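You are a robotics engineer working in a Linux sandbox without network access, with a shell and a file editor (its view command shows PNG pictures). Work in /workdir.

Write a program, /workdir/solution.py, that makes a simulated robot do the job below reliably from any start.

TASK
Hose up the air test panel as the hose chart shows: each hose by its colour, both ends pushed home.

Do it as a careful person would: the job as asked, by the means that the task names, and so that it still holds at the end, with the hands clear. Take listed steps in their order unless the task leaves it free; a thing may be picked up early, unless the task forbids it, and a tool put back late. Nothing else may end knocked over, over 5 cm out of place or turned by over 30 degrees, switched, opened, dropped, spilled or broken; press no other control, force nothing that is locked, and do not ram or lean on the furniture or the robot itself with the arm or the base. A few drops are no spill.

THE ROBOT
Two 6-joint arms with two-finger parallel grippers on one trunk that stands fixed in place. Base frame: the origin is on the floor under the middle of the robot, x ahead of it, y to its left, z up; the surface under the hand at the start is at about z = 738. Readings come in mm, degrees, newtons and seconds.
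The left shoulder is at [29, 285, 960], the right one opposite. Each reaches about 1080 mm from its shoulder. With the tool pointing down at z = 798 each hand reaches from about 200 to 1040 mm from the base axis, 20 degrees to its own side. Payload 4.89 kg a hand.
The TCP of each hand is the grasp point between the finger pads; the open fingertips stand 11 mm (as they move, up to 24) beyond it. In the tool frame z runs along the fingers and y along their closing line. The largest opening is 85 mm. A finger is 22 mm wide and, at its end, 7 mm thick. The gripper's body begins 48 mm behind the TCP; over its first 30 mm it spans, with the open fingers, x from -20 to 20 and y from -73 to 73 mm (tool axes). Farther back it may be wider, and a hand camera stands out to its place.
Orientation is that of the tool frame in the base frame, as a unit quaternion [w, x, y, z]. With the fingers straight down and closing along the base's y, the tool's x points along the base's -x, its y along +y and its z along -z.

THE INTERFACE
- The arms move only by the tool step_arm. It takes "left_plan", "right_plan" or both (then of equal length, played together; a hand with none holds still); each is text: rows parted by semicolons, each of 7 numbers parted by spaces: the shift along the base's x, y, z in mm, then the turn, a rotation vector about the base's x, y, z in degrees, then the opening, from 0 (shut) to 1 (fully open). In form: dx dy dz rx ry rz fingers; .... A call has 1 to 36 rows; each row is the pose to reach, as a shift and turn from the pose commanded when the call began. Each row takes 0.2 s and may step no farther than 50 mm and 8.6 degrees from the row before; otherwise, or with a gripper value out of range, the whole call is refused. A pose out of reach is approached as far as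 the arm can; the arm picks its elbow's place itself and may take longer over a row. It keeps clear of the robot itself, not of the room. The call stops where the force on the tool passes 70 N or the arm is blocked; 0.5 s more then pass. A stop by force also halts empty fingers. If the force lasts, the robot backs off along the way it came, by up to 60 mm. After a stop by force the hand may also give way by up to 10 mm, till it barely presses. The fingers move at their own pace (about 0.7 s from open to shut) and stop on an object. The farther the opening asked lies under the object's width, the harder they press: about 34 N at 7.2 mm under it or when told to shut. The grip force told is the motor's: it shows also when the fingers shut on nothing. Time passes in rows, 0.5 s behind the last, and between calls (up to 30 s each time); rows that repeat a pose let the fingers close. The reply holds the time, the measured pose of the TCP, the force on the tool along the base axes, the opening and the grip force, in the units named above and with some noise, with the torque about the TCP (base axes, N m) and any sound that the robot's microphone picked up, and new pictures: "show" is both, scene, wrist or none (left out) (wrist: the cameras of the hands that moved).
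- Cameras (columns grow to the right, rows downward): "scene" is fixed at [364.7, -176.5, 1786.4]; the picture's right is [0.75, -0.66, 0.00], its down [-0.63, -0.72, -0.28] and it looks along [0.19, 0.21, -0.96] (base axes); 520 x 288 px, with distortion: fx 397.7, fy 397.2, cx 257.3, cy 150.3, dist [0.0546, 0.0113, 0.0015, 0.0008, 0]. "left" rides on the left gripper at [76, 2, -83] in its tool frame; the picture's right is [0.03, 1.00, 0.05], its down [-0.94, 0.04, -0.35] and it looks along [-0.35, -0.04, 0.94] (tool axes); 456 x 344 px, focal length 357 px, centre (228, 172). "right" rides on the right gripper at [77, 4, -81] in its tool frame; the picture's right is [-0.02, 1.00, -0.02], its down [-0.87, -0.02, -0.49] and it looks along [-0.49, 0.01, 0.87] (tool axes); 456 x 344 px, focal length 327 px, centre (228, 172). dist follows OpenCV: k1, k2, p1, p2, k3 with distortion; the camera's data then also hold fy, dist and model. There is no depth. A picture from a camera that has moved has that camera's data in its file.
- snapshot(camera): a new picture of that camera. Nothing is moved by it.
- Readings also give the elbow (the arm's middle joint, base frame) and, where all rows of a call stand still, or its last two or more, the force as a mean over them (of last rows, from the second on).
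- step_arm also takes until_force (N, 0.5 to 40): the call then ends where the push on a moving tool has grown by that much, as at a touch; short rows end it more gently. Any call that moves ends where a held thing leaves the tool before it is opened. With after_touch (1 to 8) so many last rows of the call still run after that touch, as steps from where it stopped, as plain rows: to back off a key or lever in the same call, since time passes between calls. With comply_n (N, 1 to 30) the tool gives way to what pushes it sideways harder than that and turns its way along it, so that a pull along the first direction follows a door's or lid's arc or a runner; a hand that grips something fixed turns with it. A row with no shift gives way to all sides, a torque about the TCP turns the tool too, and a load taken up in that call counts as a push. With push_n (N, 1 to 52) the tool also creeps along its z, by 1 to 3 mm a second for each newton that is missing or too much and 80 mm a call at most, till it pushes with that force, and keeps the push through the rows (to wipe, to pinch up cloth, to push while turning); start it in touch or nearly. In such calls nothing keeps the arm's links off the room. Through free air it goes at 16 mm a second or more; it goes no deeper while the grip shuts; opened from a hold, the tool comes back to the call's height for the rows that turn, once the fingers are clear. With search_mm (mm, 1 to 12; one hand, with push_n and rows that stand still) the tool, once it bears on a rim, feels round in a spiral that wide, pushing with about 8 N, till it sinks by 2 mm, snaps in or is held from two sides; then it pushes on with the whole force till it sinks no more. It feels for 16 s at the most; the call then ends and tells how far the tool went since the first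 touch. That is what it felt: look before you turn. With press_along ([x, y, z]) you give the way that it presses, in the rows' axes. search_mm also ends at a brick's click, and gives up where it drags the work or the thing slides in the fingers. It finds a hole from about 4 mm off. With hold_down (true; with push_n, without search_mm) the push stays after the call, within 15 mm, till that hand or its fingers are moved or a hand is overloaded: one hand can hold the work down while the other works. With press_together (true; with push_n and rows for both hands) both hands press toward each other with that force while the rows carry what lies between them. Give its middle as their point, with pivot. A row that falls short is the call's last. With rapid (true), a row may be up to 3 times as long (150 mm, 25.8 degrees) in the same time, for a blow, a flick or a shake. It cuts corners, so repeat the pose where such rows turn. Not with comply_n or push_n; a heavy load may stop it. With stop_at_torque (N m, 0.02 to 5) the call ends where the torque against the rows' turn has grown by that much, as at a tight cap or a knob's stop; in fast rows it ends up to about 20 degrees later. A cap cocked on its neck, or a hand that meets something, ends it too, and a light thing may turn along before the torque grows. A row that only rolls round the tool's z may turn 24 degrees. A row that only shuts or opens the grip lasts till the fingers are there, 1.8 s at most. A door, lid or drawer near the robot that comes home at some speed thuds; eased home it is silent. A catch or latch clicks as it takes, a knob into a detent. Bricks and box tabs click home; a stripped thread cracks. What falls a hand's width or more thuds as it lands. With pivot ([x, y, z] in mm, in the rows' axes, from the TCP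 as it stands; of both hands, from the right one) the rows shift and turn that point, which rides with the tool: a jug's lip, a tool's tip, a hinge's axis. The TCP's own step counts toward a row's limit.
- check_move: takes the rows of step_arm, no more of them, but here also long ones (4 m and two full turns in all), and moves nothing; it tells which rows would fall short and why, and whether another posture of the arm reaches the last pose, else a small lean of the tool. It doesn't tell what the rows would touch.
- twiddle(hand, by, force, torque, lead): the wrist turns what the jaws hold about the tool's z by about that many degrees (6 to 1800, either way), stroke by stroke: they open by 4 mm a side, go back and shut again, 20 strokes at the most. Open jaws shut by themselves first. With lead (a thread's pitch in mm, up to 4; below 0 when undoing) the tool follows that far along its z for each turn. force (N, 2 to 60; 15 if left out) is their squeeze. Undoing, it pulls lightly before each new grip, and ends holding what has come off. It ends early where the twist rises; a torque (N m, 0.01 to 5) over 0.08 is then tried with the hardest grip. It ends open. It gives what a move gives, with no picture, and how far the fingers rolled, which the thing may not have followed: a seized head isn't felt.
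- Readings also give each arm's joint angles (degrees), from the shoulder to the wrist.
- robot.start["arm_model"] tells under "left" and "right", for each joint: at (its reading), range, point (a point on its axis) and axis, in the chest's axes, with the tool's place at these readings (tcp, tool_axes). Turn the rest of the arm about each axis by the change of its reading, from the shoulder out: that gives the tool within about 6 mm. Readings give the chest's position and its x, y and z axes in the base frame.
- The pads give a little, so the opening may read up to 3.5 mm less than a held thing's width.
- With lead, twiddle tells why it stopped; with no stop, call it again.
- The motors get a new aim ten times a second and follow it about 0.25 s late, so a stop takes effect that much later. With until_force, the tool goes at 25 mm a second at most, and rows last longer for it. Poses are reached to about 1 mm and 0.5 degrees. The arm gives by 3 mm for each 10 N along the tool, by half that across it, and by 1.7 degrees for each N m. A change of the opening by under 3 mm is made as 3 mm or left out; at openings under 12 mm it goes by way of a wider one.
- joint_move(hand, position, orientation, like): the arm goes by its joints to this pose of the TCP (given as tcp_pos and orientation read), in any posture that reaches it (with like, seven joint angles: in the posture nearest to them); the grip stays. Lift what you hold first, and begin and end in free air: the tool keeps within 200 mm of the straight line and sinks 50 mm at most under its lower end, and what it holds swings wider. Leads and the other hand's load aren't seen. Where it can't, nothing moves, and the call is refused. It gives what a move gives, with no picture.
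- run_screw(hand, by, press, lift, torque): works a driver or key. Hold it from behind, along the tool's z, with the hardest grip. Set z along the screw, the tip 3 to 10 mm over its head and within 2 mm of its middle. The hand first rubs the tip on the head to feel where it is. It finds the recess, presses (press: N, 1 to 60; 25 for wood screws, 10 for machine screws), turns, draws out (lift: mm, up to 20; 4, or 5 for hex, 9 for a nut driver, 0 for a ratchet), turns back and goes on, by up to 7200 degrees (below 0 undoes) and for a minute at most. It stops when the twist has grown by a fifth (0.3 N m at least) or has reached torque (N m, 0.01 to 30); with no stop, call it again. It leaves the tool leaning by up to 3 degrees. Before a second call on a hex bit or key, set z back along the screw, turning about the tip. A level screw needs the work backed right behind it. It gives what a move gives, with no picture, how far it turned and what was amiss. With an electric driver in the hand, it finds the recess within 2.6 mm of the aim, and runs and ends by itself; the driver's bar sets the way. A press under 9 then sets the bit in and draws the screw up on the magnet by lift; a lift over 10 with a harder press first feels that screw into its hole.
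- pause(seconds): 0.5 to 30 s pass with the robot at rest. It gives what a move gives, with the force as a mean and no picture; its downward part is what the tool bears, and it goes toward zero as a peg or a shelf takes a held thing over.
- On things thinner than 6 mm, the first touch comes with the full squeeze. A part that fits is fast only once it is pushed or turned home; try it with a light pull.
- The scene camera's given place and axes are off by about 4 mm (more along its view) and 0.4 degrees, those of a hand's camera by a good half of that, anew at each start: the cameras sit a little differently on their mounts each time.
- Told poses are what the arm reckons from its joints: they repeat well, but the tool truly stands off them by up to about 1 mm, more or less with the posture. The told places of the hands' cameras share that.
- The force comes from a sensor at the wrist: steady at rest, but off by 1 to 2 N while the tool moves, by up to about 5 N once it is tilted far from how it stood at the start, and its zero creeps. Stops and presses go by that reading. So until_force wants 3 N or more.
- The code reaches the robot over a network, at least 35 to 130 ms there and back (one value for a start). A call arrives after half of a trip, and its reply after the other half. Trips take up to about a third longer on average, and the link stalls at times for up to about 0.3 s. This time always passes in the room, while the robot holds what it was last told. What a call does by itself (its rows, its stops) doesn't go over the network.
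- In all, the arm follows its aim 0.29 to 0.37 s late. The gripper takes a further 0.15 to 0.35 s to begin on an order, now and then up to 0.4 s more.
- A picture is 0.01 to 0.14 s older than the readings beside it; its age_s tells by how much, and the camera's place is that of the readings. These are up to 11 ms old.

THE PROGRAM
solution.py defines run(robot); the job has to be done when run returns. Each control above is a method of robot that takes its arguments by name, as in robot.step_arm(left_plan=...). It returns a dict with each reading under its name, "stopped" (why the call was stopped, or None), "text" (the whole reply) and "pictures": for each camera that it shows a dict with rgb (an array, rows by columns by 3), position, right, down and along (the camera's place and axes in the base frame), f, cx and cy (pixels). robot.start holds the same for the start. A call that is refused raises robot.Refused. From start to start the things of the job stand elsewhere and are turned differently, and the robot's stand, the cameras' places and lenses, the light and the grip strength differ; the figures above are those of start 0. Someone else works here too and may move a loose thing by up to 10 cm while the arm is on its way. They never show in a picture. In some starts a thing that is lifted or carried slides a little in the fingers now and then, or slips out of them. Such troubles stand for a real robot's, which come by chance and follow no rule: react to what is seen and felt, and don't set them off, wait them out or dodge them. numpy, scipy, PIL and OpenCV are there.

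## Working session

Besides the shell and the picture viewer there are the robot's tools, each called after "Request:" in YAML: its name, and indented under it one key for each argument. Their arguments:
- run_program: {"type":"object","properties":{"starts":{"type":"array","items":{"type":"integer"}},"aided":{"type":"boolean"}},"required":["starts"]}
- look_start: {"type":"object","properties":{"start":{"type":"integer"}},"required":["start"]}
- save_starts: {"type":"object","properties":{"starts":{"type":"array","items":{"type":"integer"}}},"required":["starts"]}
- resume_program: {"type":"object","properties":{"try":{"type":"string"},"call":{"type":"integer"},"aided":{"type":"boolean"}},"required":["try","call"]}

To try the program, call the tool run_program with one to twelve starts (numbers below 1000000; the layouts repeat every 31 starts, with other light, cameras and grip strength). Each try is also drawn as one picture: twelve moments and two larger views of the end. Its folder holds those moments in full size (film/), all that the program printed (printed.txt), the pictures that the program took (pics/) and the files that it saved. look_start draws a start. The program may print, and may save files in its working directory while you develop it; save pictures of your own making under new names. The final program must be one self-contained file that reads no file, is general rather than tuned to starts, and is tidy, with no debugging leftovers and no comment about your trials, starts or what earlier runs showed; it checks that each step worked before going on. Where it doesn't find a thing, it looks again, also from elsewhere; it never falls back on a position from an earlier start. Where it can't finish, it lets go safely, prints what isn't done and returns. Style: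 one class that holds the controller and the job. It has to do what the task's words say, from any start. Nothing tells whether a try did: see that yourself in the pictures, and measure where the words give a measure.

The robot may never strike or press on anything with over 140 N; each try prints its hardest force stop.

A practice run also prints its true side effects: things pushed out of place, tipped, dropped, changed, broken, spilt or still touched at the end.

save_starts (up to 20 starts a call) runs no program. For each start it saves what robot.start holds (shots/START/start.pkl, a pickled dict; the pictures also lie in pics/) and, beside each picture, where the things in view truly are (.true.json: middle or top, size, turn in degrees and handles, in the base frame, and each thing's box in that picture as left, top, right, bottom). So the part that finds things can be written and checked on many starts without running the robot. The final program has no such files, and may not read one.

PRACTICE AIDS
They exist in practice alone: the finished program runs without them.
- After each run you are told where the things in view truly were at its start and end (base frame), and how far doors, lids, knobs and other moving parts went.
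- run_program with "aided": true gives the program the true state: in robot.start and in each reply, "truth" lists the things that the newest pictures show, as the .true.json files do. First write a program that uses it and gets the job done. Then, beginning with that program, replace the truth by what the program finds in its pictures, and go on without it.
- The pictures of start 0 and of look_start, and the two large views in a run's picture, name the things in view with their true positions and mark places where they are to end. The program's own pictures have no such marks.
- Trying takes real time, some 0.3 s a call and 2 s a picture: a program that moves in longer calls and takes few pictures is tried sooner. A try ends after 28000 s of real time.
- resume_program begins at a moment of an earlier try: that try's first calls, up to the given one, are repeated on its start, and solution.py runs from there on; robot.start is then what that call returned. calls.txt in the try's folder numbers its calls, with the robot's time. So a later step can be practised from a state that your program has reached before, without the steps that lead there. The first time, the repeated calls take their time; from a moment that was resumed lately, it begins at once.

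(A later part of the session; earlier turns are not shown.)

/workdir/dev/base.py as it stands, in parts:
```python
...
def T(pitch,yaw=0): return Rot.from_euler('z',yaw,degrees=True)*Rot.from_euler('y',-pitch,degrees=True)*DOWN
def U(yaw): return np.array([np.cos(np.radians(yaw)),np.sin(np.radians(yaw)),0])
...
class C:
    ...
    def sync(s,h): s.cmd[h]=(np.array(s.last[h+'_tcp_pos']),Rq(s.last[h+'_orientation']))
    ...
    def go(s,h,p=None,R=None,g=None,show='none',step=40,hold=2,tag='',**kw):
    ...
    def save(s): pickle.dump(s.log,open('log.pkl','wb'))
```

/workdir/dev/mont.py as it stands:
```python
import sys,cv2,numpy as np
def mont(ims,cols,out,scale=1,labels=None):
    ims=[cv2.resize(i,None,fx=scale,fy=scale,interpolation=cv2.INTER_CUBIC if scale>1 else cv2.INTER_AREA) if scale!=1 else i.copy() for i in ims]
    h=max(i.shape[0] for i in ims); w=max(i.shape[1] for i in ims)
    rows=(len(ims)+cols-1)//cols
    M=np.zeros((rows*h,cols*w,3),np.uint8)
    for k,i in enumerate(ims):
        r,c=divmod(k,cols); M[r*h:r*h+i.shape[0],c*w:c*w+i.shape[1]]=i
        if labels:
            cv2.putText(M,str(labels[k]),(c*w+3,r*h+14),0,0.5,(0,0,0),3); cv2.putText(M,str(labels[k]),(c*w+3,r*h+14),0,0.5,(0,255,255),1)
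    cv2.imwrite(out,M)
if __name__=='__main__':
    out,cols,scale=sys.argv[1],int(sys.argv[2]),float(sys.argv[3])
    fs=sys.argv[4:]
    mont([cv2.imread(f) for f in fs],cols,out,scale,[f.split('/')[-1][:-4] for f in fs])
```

View /workdir/dev/a.png

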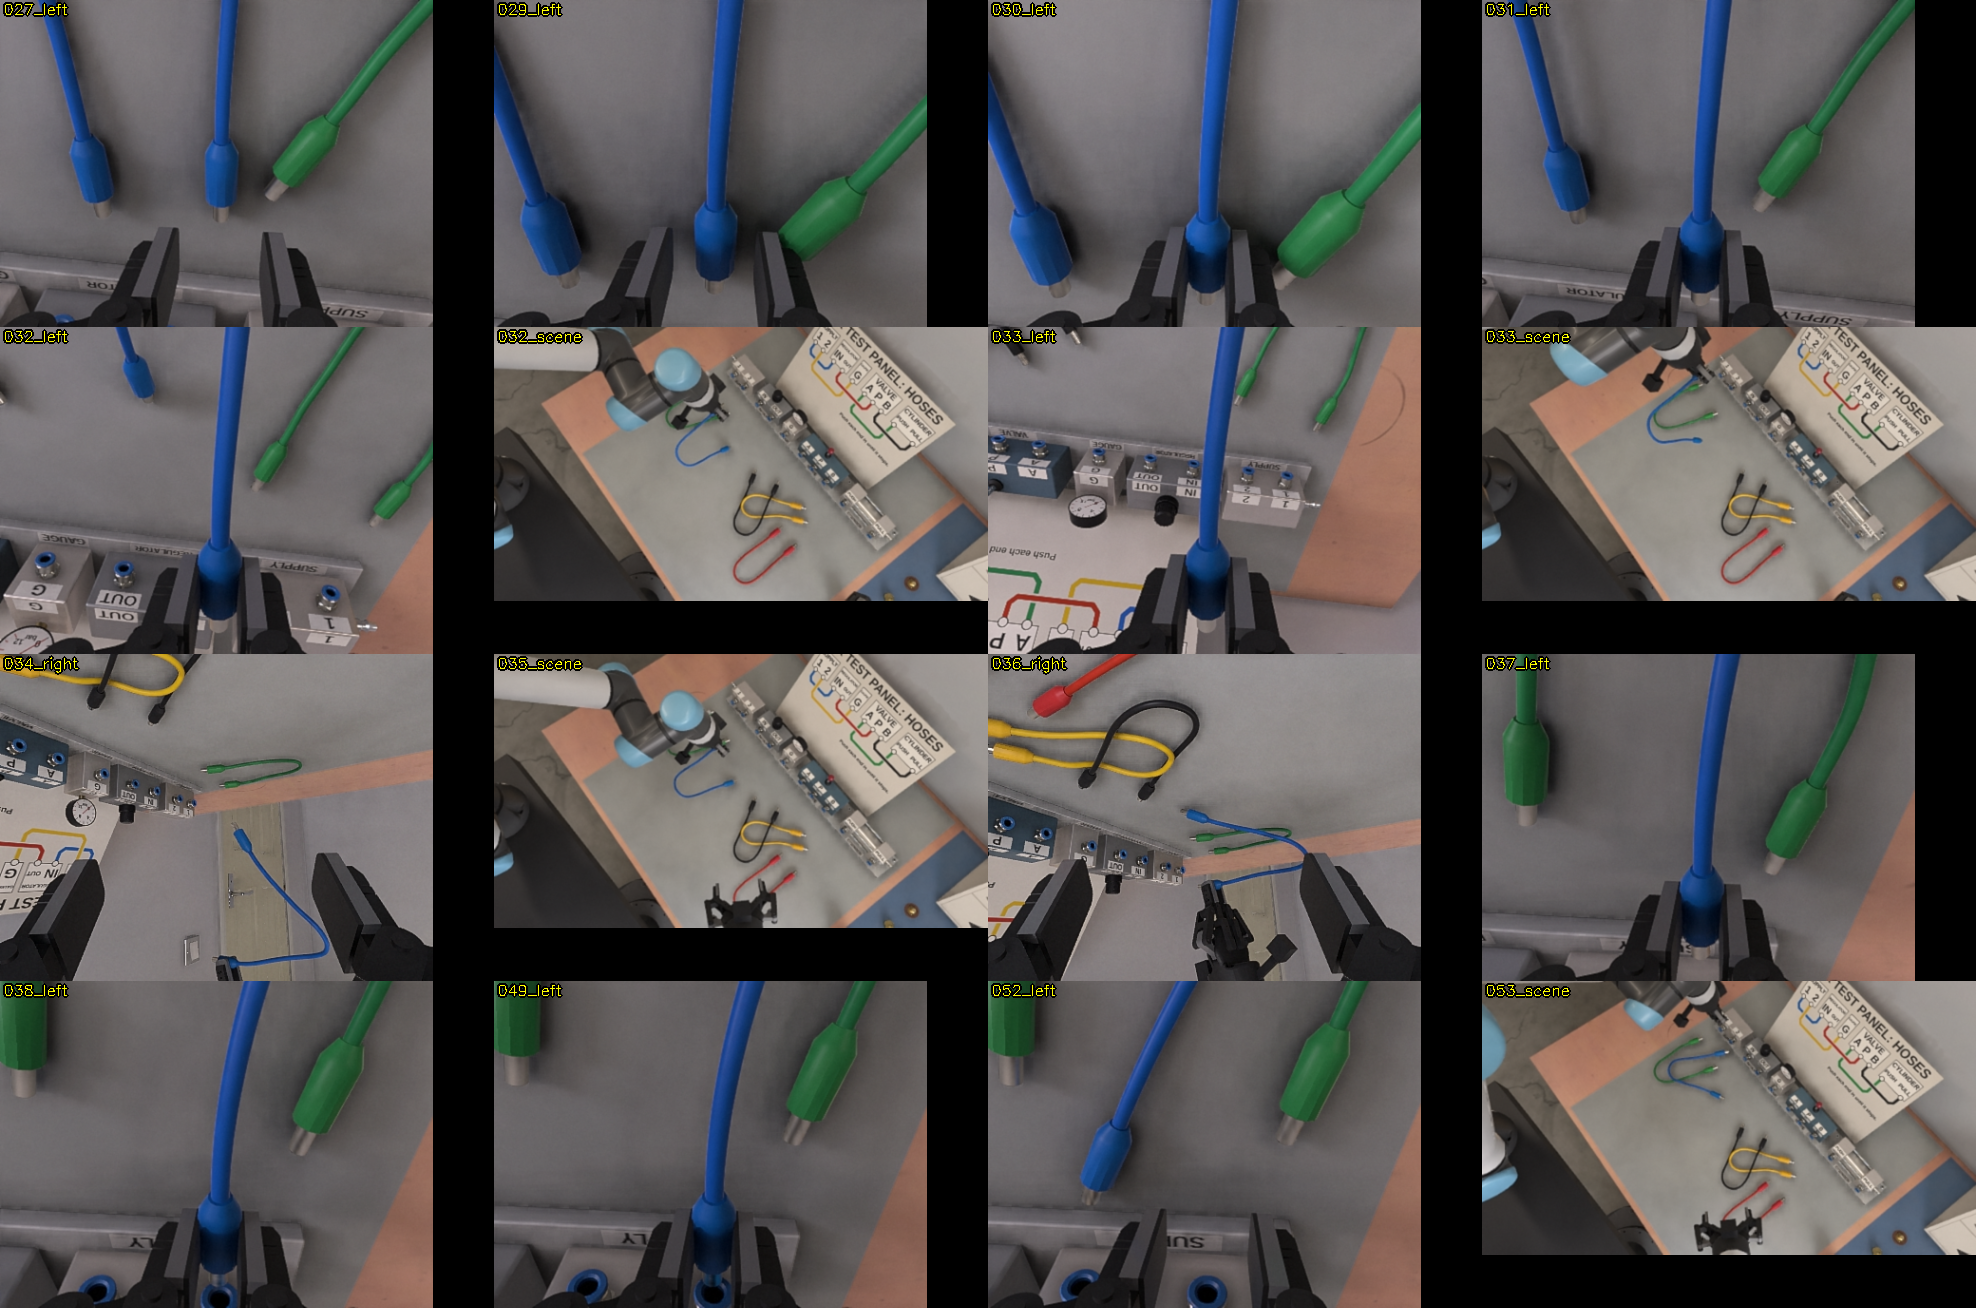

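View /workdir/dev/b.png

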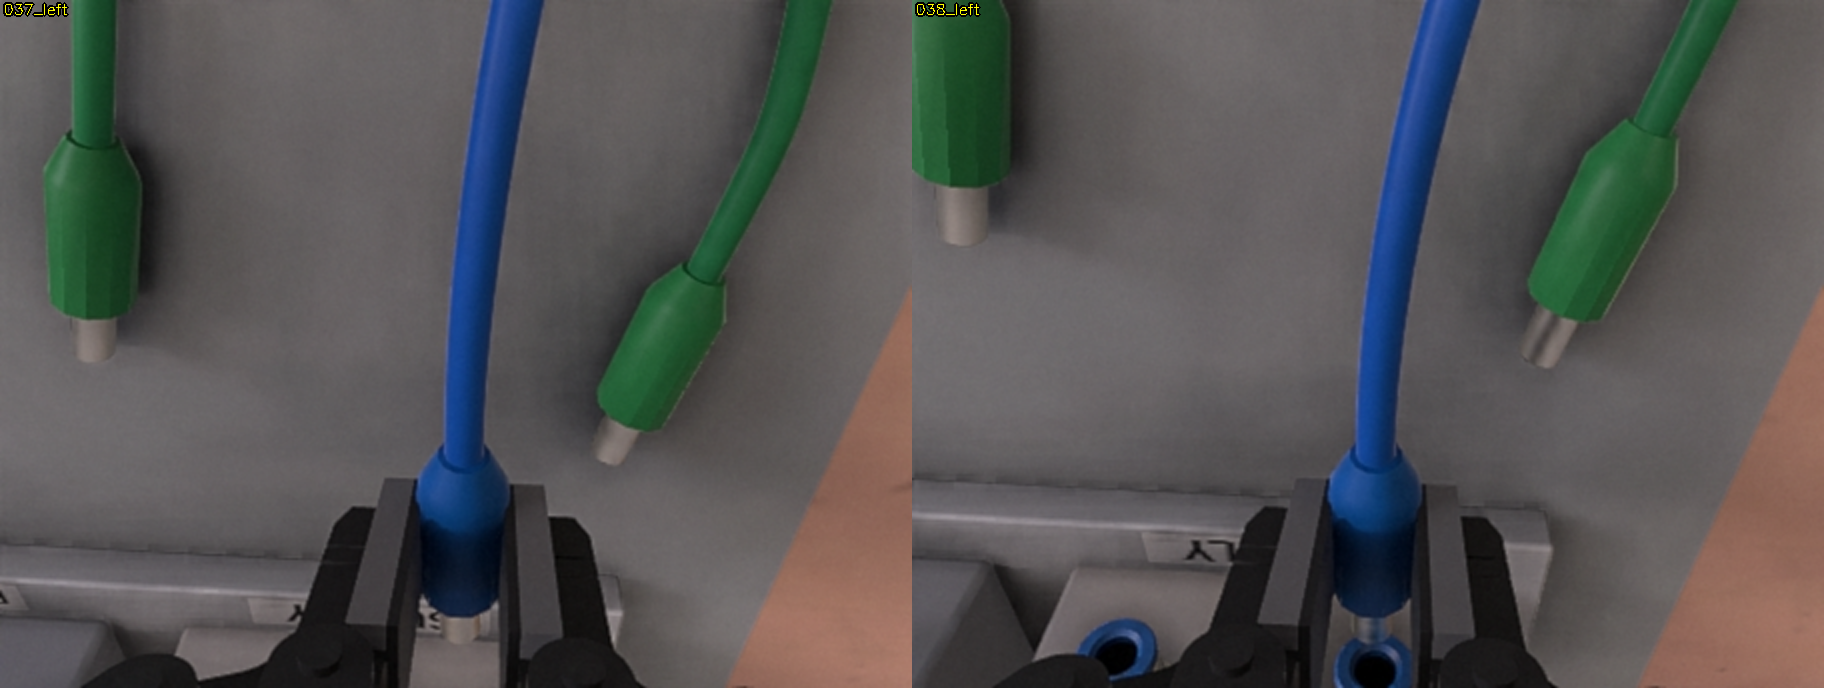

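```bash
cd /workdir && cat dev/base.py > solution.py; cat >> solution.py << 'EOF'
def run(robot):
    c=C(robot); h='left'
    R=T(15,2); ctr=np.array([664,115,745.7]); grip=ctr-4*U(2)
    tcp=grip-R.apply([0,0,20.5])
    c.go(h,tcp+50*Z,R,30/85,show='wrist')
    c.go(h,tcp,step=10)
    c.go(h,g=0,show='wrist')
    c.go(h,tcp+45*Z)
    port=np.array([734.7,151.2,783.2]); R=T(15,-3.8); a=U(-3.8)
    tcp=port-27*a-R.apply([0,0,20.5])
    c.go(h,tcp-30*a,R,step=20)
    c.go('right',[690,-10,830],T(15,90))
    c.go(h,tcp-4*a,step=20,show='wrist')
    robot.snapshot(camera='right')
    for i in range(22):
        o=c.go(h,c.cmd[h][0]+2*a,step=1,hold=3,tag='in')
        if np.linalg.norm(o[h+'_force'])>50: break
    print(robot.snapshot(camera='right')['truth']);robot.snapshot(camera='left')
    c.sync(h)
    for i in range(22):
        o=c.go(h,c.cmd[h][0]-2*a,step=1,hold=3,tag='out')
        if o[h+'_force'][0]>45: break
    robot.snapshot(camera='right');robot.snapshot(camera='left')
    c.save()
EOF
```

```text
(no output)
```

Request:
run_program:
  starts: [0]
  aided: true

```text
start 0: the program ran to its end; ended at 79 s after 51 calls; force stops 0; side effects: wh blue hose b is still touched; picture: runs/005_start0/film.png
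truly, at the start (base frame, mm): green air hose middle [573.0, 293.0, 743.0]; green hose plug middle [678.0, 315.0, 746.0], turned -111.0 degrees; green hose plug middle [647.0, 208.0, 746.0], turned -115.0 degrees; blue air hose middle [566.0, 141.0, 743.0]; blue hose plug middle [662.0, 175.0, 746.0], turned -88.0 degrees; blue hose plug middle [664.0, 115.0, 746.0], turned -88.0 degrees; black air hose middle [515.0, -68.0, 746.0]; black hose plug middle [590.0, 5.0, 746.0], turned -63.0 degrees; black hose plug middle [616.0, -61.0, 747.0], turned -68.0 degrees; yellow air hose middle [557.0, -82.0, 746.0]; yellow hose plug middle [627.0, -141.0, 747.0], turned -146.0 degrees; yellow hose plug middle [604.0, -173.0, 746.0], turned -146.0 degrees; red air hose middle [436.0, -177.0, 743.0]; red hose plug middle [534.0, -153.0, 746.0], turned -94.0 degrees; red hose plug middle [531.0, -213.0, 746.0], turned -93.0 degrees; black regulator bonnet middle [513.0, -420.0, 778.0], turned -145.0 degrees
truly, at the end (base frame, mm): green air hose middle [573.0, 293.0, 743.0]; green hose plug middle [678.0, 314.0, 746.0], turned -111.0 degrees; green hose plug middle [647.0, 208.0, 746.0], turned -115.0 degrees; blue air hose middle [613.0, 194.0, 766.0]; blue hose plug middle [715.0, 194.0, 747.0], turned -104.0 degrees; blue hose plug middle [698.0, 154.0, 783.0], turned -94.0 degrees; black air hose middle [515.0, -68.0, 746.0]; black hose plug middle [590.0, 5.0, 746.0], turned -63.0 degrees; black hose plug middle [616.0, -61.0, 747.0], turned -68.0 degrees; yellow air hose middle [557.0, -82.0, 746.0]; yellow hose plug middle [627.0, -141.0, 747.0], turned -146.0 degrees; yellow hose plug middle [604.0, -173.0, 746.0], turned -146.0 degrees; red air hose middle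 [436.0, -177.0, 743.0]; red hose plug middle [534.0, -153.0, 746.0], turned -94.0 degrees; red hose plug middle [531.0, -213.0, 746.0], turned -93.0 degrees; hose chart middle [916.0, -36.0, 869.0], turned -94.0 degrees
F [-37.71, 8.05, 6.31] T [0.1, 0.46, 0.08] w 14.4 34.0 []
27 out 47.5 cmd [710.7 154.  803.9] pos [716.6, 153.6, 803.6] F [-29.32, 7.42, 4.69] T [0.08, 0.41, 0.09] w 14.4 34.1 []
28 out 49.2 cmd [708.7 154.1 803.9] pos [716.6, 153.6, 803.5] F [-25.21, 7.27, 3.87] T [0.06, 0.38, 0.09] w 14.4 33.7 []
29 out 50.9 cmd [706.7 154.3 803.9] pos [716.5, 153.7, 803.4] F [-18.18, 5.25, 2.69] T [0.05, 0.31, 0.07] w 14.4 33.9 []
30 out 52.5 cmd [704.7 154.4 803.9] pos [716.5, 153.7, 803.3] F [-13.34, 4.87, 2.19] T [0.01, 0.24, 0.02] w 14.4 33.9 []
31 out 54.2 cmd [702.7 154.5 803.9] pos [716.6, 153.9, 803.1] F [-4.38, 4.32, 0.86] T [0.03, 0.18, -0.01] w 14.4 34.1 []
32 out 55.8 cmd [700.7 154.7 803.9] pos [716.5, 153.8, 803.0] F [-0.17, 4.04, 0.06] T [0.02, 0.13, 0.0] w 14.4 34.0 []
33 out 57.5 cmd [698.7 154.8 803.9] pos [716.4, 153.9, 802.9] F [6.21, 2.19, -1.37] T [0.01, 0.07, 0.01] w 14.4 34.3 []
34 out 59.1 cmd [696.7 154.9 803.9] pos [716.3, 153.9, 802.8] F [10.56, 1.77, -2.15] T [-0.05, -0.05, 0.0] w 14.4 33.8 []
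35 out 60.8 cmd [694.7 155.1 803.9] pos [716.1, 154.0, 802.7] F [17.18, -0.18, -3.5] T [-0.05, -0.13, -0.02] w 14.4 33.6 []
36 out 62.4 cmd [692.8 155.2 803.9] pos [716.1, 153.7, 802.4] F [23.09, 0.32, -5.98] T [-0.03, -0.21, 0.02] w 14.4 33.9 []
37 out 64.1 cmd [690.8 155.3 803.9] pos [715.9, 153.8, 802.3] F [30.96, -1.41, -7.66] T [-0.1, -0.34, -0.03] w 14.4 33.5 []
38 out 65.7 cmd [688.8 155.5 803.9] pos [709.9, 154.0, 802.7] F [25.71, -0.72, -5.88] T [0.01, -0.21, 0.04] w 14.4 34.0 []
39 out 67.4 cmd [686.8 155.6 803.9] pos [702.8, 153.1, 803.0] F [0.2, 0.26, -0.29] T [-0.03, 0.02, -0.02] w 14.4 33.8 ['heard: pop']
40 out 69.0 cmd [684.8 155.7 803.9] pos [700.2, 153.1, 802.8] F [0.16, 0.03, -0.26] T [-0.01, -0.02, -0.01] w 14.4 33.8 []
41 out 70.7 cmd [682.8 155.9 803.9] pos [698.4, 153.6, 803.2] F [0.36, -0.06, -0.09] T [0.02, 0.02, -0.02] w 14.4 33.6 []
42 out 72.3 cmd [680.8 156.  803.9] pos [696.5, 153.7, 803.4] F [0.8, 0.47, -0.04] T [-0.06, 0.07, -0.04] w 14.4 33.7 []
43 out 74.0 cmd [678.8 156.1 803.9] pos [694.4, 153.9, 803.0] F [0.41, 0.04, -0.17] T [0.01, 0.03, -0.01] w 14.4 34.1 []
44 out 75.6 cmd [676.8 156.3 803.9] pos [693.0, 153.8, 803.2] F [0.39, -0.06, 0.15] T [0.01, 0.03, -0.01] w 14.4 33.6 []
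45 out 77.3 cmd [674.8 156.4 803.9] pos [690.3, 153.8, 802.9] F [0.41, -0.19, 0.09] T [0.01, 0.0, 0.01] w 14.4 33.8 []
46 out 79.0 cmd [672.8 156.5 803.9] pos [688.2, 154.5, 803.3] F [0.75, -0.19, -0.05] T [0.04, 0.07, -0.01] w 14.4 33.9 []
```

```bash
cd /workdir; cut -c1-260 runs/005*/printed.txt | head -32; python3 dev/mont.py dev/a.png 3 1.4 $(ls runs/005*/pics/*.png | tail -6)
```

```text
1  2.4 cmd [654.7 114.7 815.5] pos [654.5, 114.8, 815.7] F [0.78, 0.17, 0.5] T [-0.1, 0.11, -0.01] w 29.5 0.0 []
2  4.5 cmd [654.7 114.7 765.5] pos [654.4, 114.8, 765.6] F [0.6, -0.35, 0.18] T [0.05, 0.07, 0.03] w 29.5 0.0 []
3  6.3 cmd [654.7 114.7 765.5] pos [654.4, 114.8, 765.6] F [0.53, -0.14, 0.21] T [0.0, 0.03, 0.01] w 14.4 33.7 []
4  7.8 cmd [654.7 114.7 810.5] pos [654.5, 114.7, 810.5] F [-0.02, 0.23, 0.25] T [-0.02, -0.01, -0.02] w 14.4 33.7 []
5  9.5 cmd [672.5 155.3 803. ] pos [672.2, 155.0, 803.2] F [-0.04, -0.26, 0.28] T [0.08, -0.03, 0.02] w 14.4 34.1 []
6  12.9 cmd [690. -10. 830.] pos [690.1, -10.2, 829.9] F [0.07, 0.32, 0.42] T [-0.01, -0.06, 0.0] w 85.3 0.0 []
7  14.4 cmd [698.5 153.6 803. ] pos [698.7, 153.8, 802.9] F [0.21, -0.09, -0.21] T [-0.02, -0.02, 0.0] w 14.4 33.9 []
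8 in 16.1 cmd [700.5 153.5 803. ] pos [700.0, 153.9, 802.8] F [0.07, -0.37, -0.13] T [0.04, 0.01, 0.01] w 14.4 34.0 []
9 in 17.7 cmd [702.5 153.3 803. ] pos [702.1, 153.5, 802.9] F [-0.4, -0.42, 0.19] T [0.02, -0.04, 0.0] w 14.4 34.4 []
10 in 19.4 cmd [704.5 153.2 803. ] pos [703.9, 153.6, 802.8] F [-1.23, 0.08, -0.25] T [0.03, -0.09, 0.02] w 14.4 34.0 []
11 in 21.0 cmd [706.5 153.1 803. ] pos [704.7, 154.1, 803.2] F [-6.26, 2.74, 1.42] T [0.04, 0.03, 0.06] w 14.4 34.3 []
12 in 22.7 cmd [708.5 152.9 803. ] pos [706.3, 154.2, 803.3] F [-9.23, 3.88, 2.31] T [0.06, 0.11, 0.1] w 14.4 33.8 []
13 in 24.3 cmd [710.4 152.8 803. ] pos [706.8, 154.2, 803.4] F [-12.58, 4.18, 2.98] T [0.07, 0.14, 0.1] w 14.4 33.8 []
14 in 26.0 cmd [712.4 152.7 803. ] pos [709.8, 153.8, 803.4] F [-10.24, 3.77, 2.0] T [0.07, 0.11, 0.1] w 14.4 34.2 []
15 in 27.6 cmd [714.4 152.5 803. ] pos [710.0, 153.8, 803.5] F [-13.95, 4.39, 2.96] T [0.07, 0.2, 0.11] w 14.4 33.5 []
16 in 29.3 cmd [716.4 152.4 803. ] pos [710.7, 153.8, 803.6] F [-17.59, 4.64, 3.22] T [0.05, 0.21, 0.11] w 14.4 34.0 []
17 in 30.9 cmd [718.4 152.3 803. ] pos [711.2, 153.8, 803.7] F [-22.78, 6.24, 4.24] T [0.07, 0.3, 0.14] w 14.4 34.0 []
18 in 32.6 cmd [720.4 152.1 803. ] pos [711.4, 153.8, 803.8] F [-28.57, 7.01, 5.41] T [0.08, 0.39, 0.14] w 14.4 34.4 []
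19 in 34.2 cmd [722.4 152.  803. ] pos [715.0, 153.6, 803.7] F [-26.44, 6.53, 6.43] T [0.08, 0.33, 0.11] w 14.4 33.9 ['heard: snap']
20 in 35.9 cmd [724.4 151.9 803. ] pos [716.4, 153.6, 803.8] F [-24.61, 7.02, 3.83] T [0.08, 0.3, 0.09] w 14.4 33.8 []
21 in 37.5 cmd [726.4 151.8 803. ] pos [716.4, 153.7, 803.8] F [-30.1, 7.72, 4.62] T [0.08, 0.3, 0.07] w 14.4 33.9 []
22 in 39.2 cmd [728.4 151.6 803. ] pos [716.5, 153.7, 803.8] F [-38.99, 8.3, 6.09] T [0.07, 0.27, 0.05] w 14.4 34.0 []
23 in 40.9 cmd [730.4 151.5 803. ] pos [716.5, 153.7, 803.9] F [-43.49, 8.62, 8.89] T [0.07, 0.31, 0.06] w 14.4 33.9 []
24 in 42.5 cmd [732.4 151.4 803. ] pos [716.7, 153.6, 803.9] F [-49.59, 10.52, 10.25] T [0.09, 0.44, 0.08] w 14.4 34.0 []
[{'name': 'green air hose', 'centre': [573.0, 293.0, 743.0], 'corners': [[518.0, 283.0, 741.0], [628.0, 217.0, 746.0], [658.0, 322.0, 746.0], [532.0, 332.0, 741.0]], 'top_z': 746.0}, {'name': 'green hose plug', 'centre': [678.0, 314.0, 746.0], 'size': [14.0, 1
25 out 44.2 cmd [714.7 153.7 803.9] pos [716.7, 153.6, 803.8] F [-45.32, 10.28, 9.53] T [0.11, 0.45, 0.1] w 14.4 34.0 []
26 out 45.9 cmd [712.7 153.9 803.9] pos [716.7, 153.7, 803.8] F [-37.71, 8.05, 6.31] T [0.1, 0.46, 0.08] w 14.4 34.0 []
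27 out 47.5 cmd [710.7 154.  803.9] pos [716.6, 153.6, 803.6] F [-29.32, 7.42, 4.69] T [0.08, 0.41, 0.09] w 14.4 34.1 []
28 out 49.2 cmd [708.7 154.1 803.9] pos [716.6, 153.6, 803.5] F [-25.21, 7.27, 3.87] T [0.06, 0.38, 0.09] w 14.4 33.7 []
29 out 50.9 cmd [706.7 154.3 803.9] pos [716.5, 153.7, 803.4] F [-18.18, 5.25, 2.69] T [0.05, 0.31, 0.07] w 14.4 33.9 []
30 out 52.5 cmd [704.7 154.4 803.9] pos [716.5, 153.7, 803.3] F [-13.34, 4.87, 2.19] T [0.01, 0.24, 0.02] w 14.4 33.9 []
31 out 54.2 cmd [702.7 154.5 803.9] pos [716.6, 153.9, 803.1] F [-4.38, 4.32, 0.86] T [0.03, 0.18, -0.01] w 14.4 34.1 []
```

View /workdir/dev/a.png

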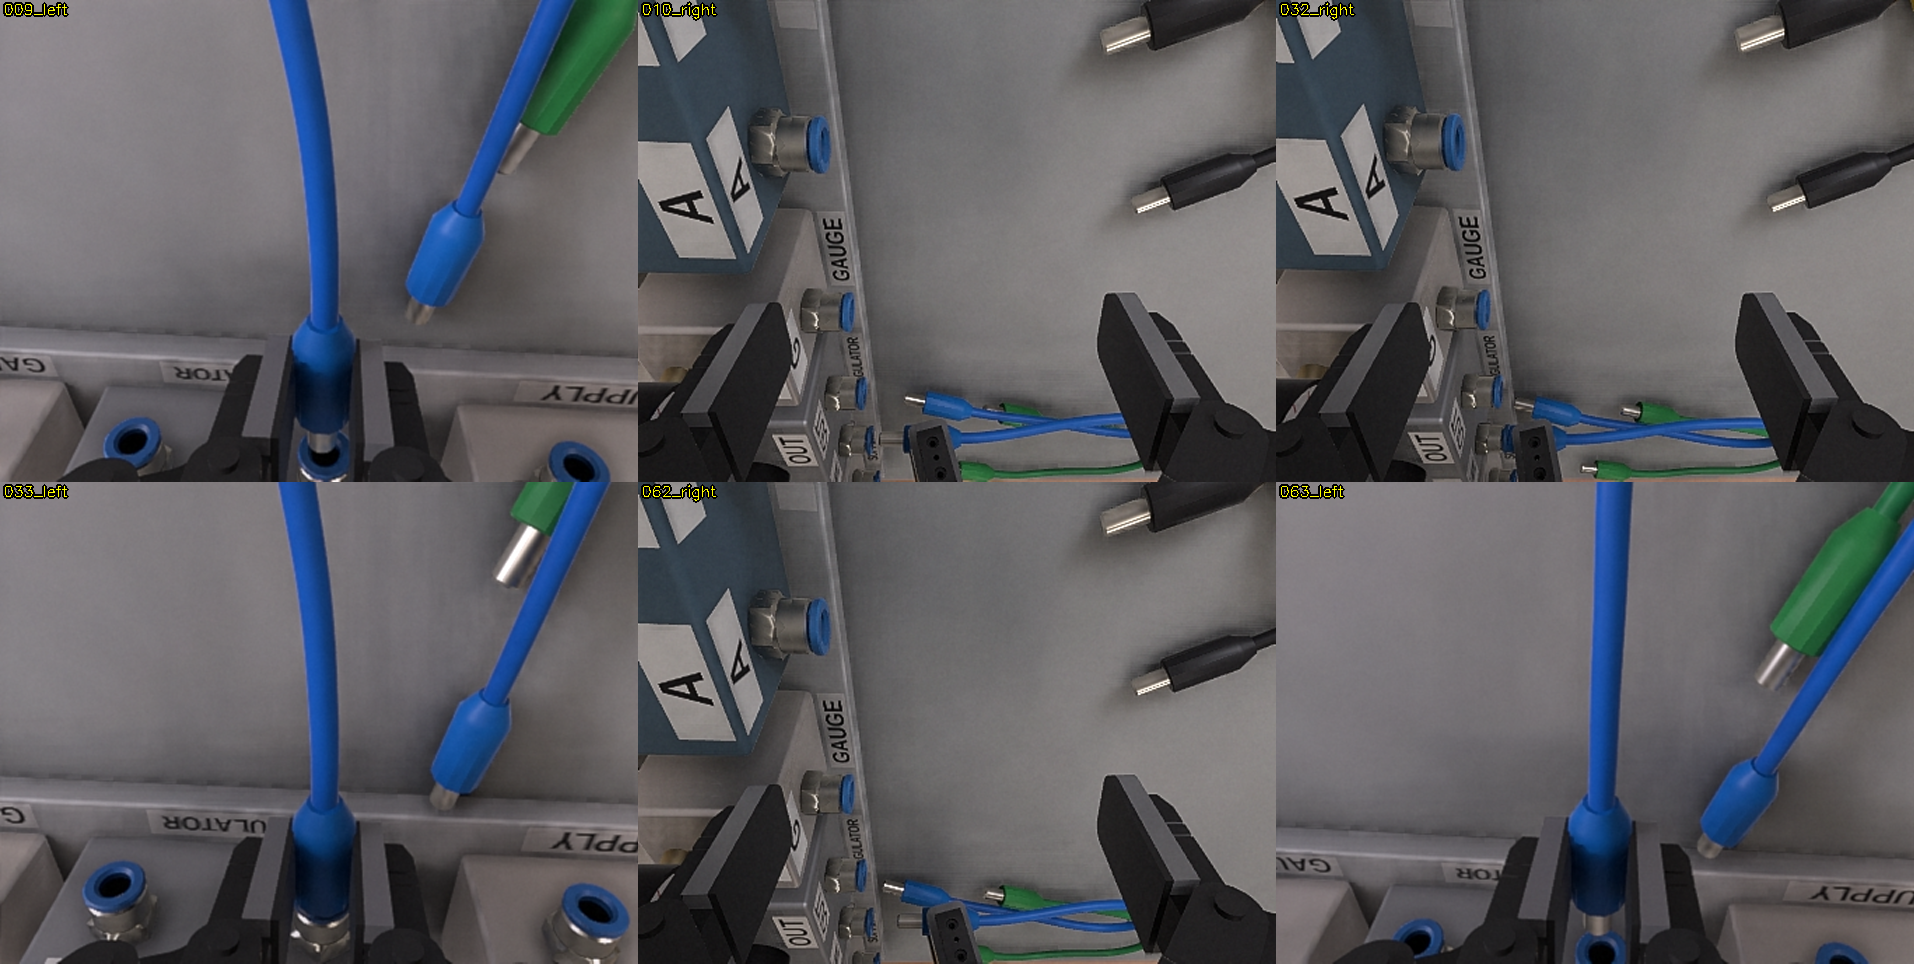

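```bash
cd /workdir && cat dev/base.py > solution.py; cat >> solution.py << 'EOF'
def run(robot):
    c=C(robot); c.rep=lambda h,o,tag='':(setattr(c,'last',o),c.log.append(o))
    for h,sg in(('left',1),('right',-1)):
        al=robot.start['pictures'][h]['along']; lean=np.degrees(np.arctan2(al[0],-al[2]))
        c.go(h,[540,sg*170,1060],T(45-lean),show='wrist')
        c.go(h,[540,sg*190,1060],T(20-lean),show='wrist')
        c.go(h,[350,sg*500,1060],T(0),show='scene' if sg<0 else 'none')
    c.save()
EOF
```

```text
(no output)
```

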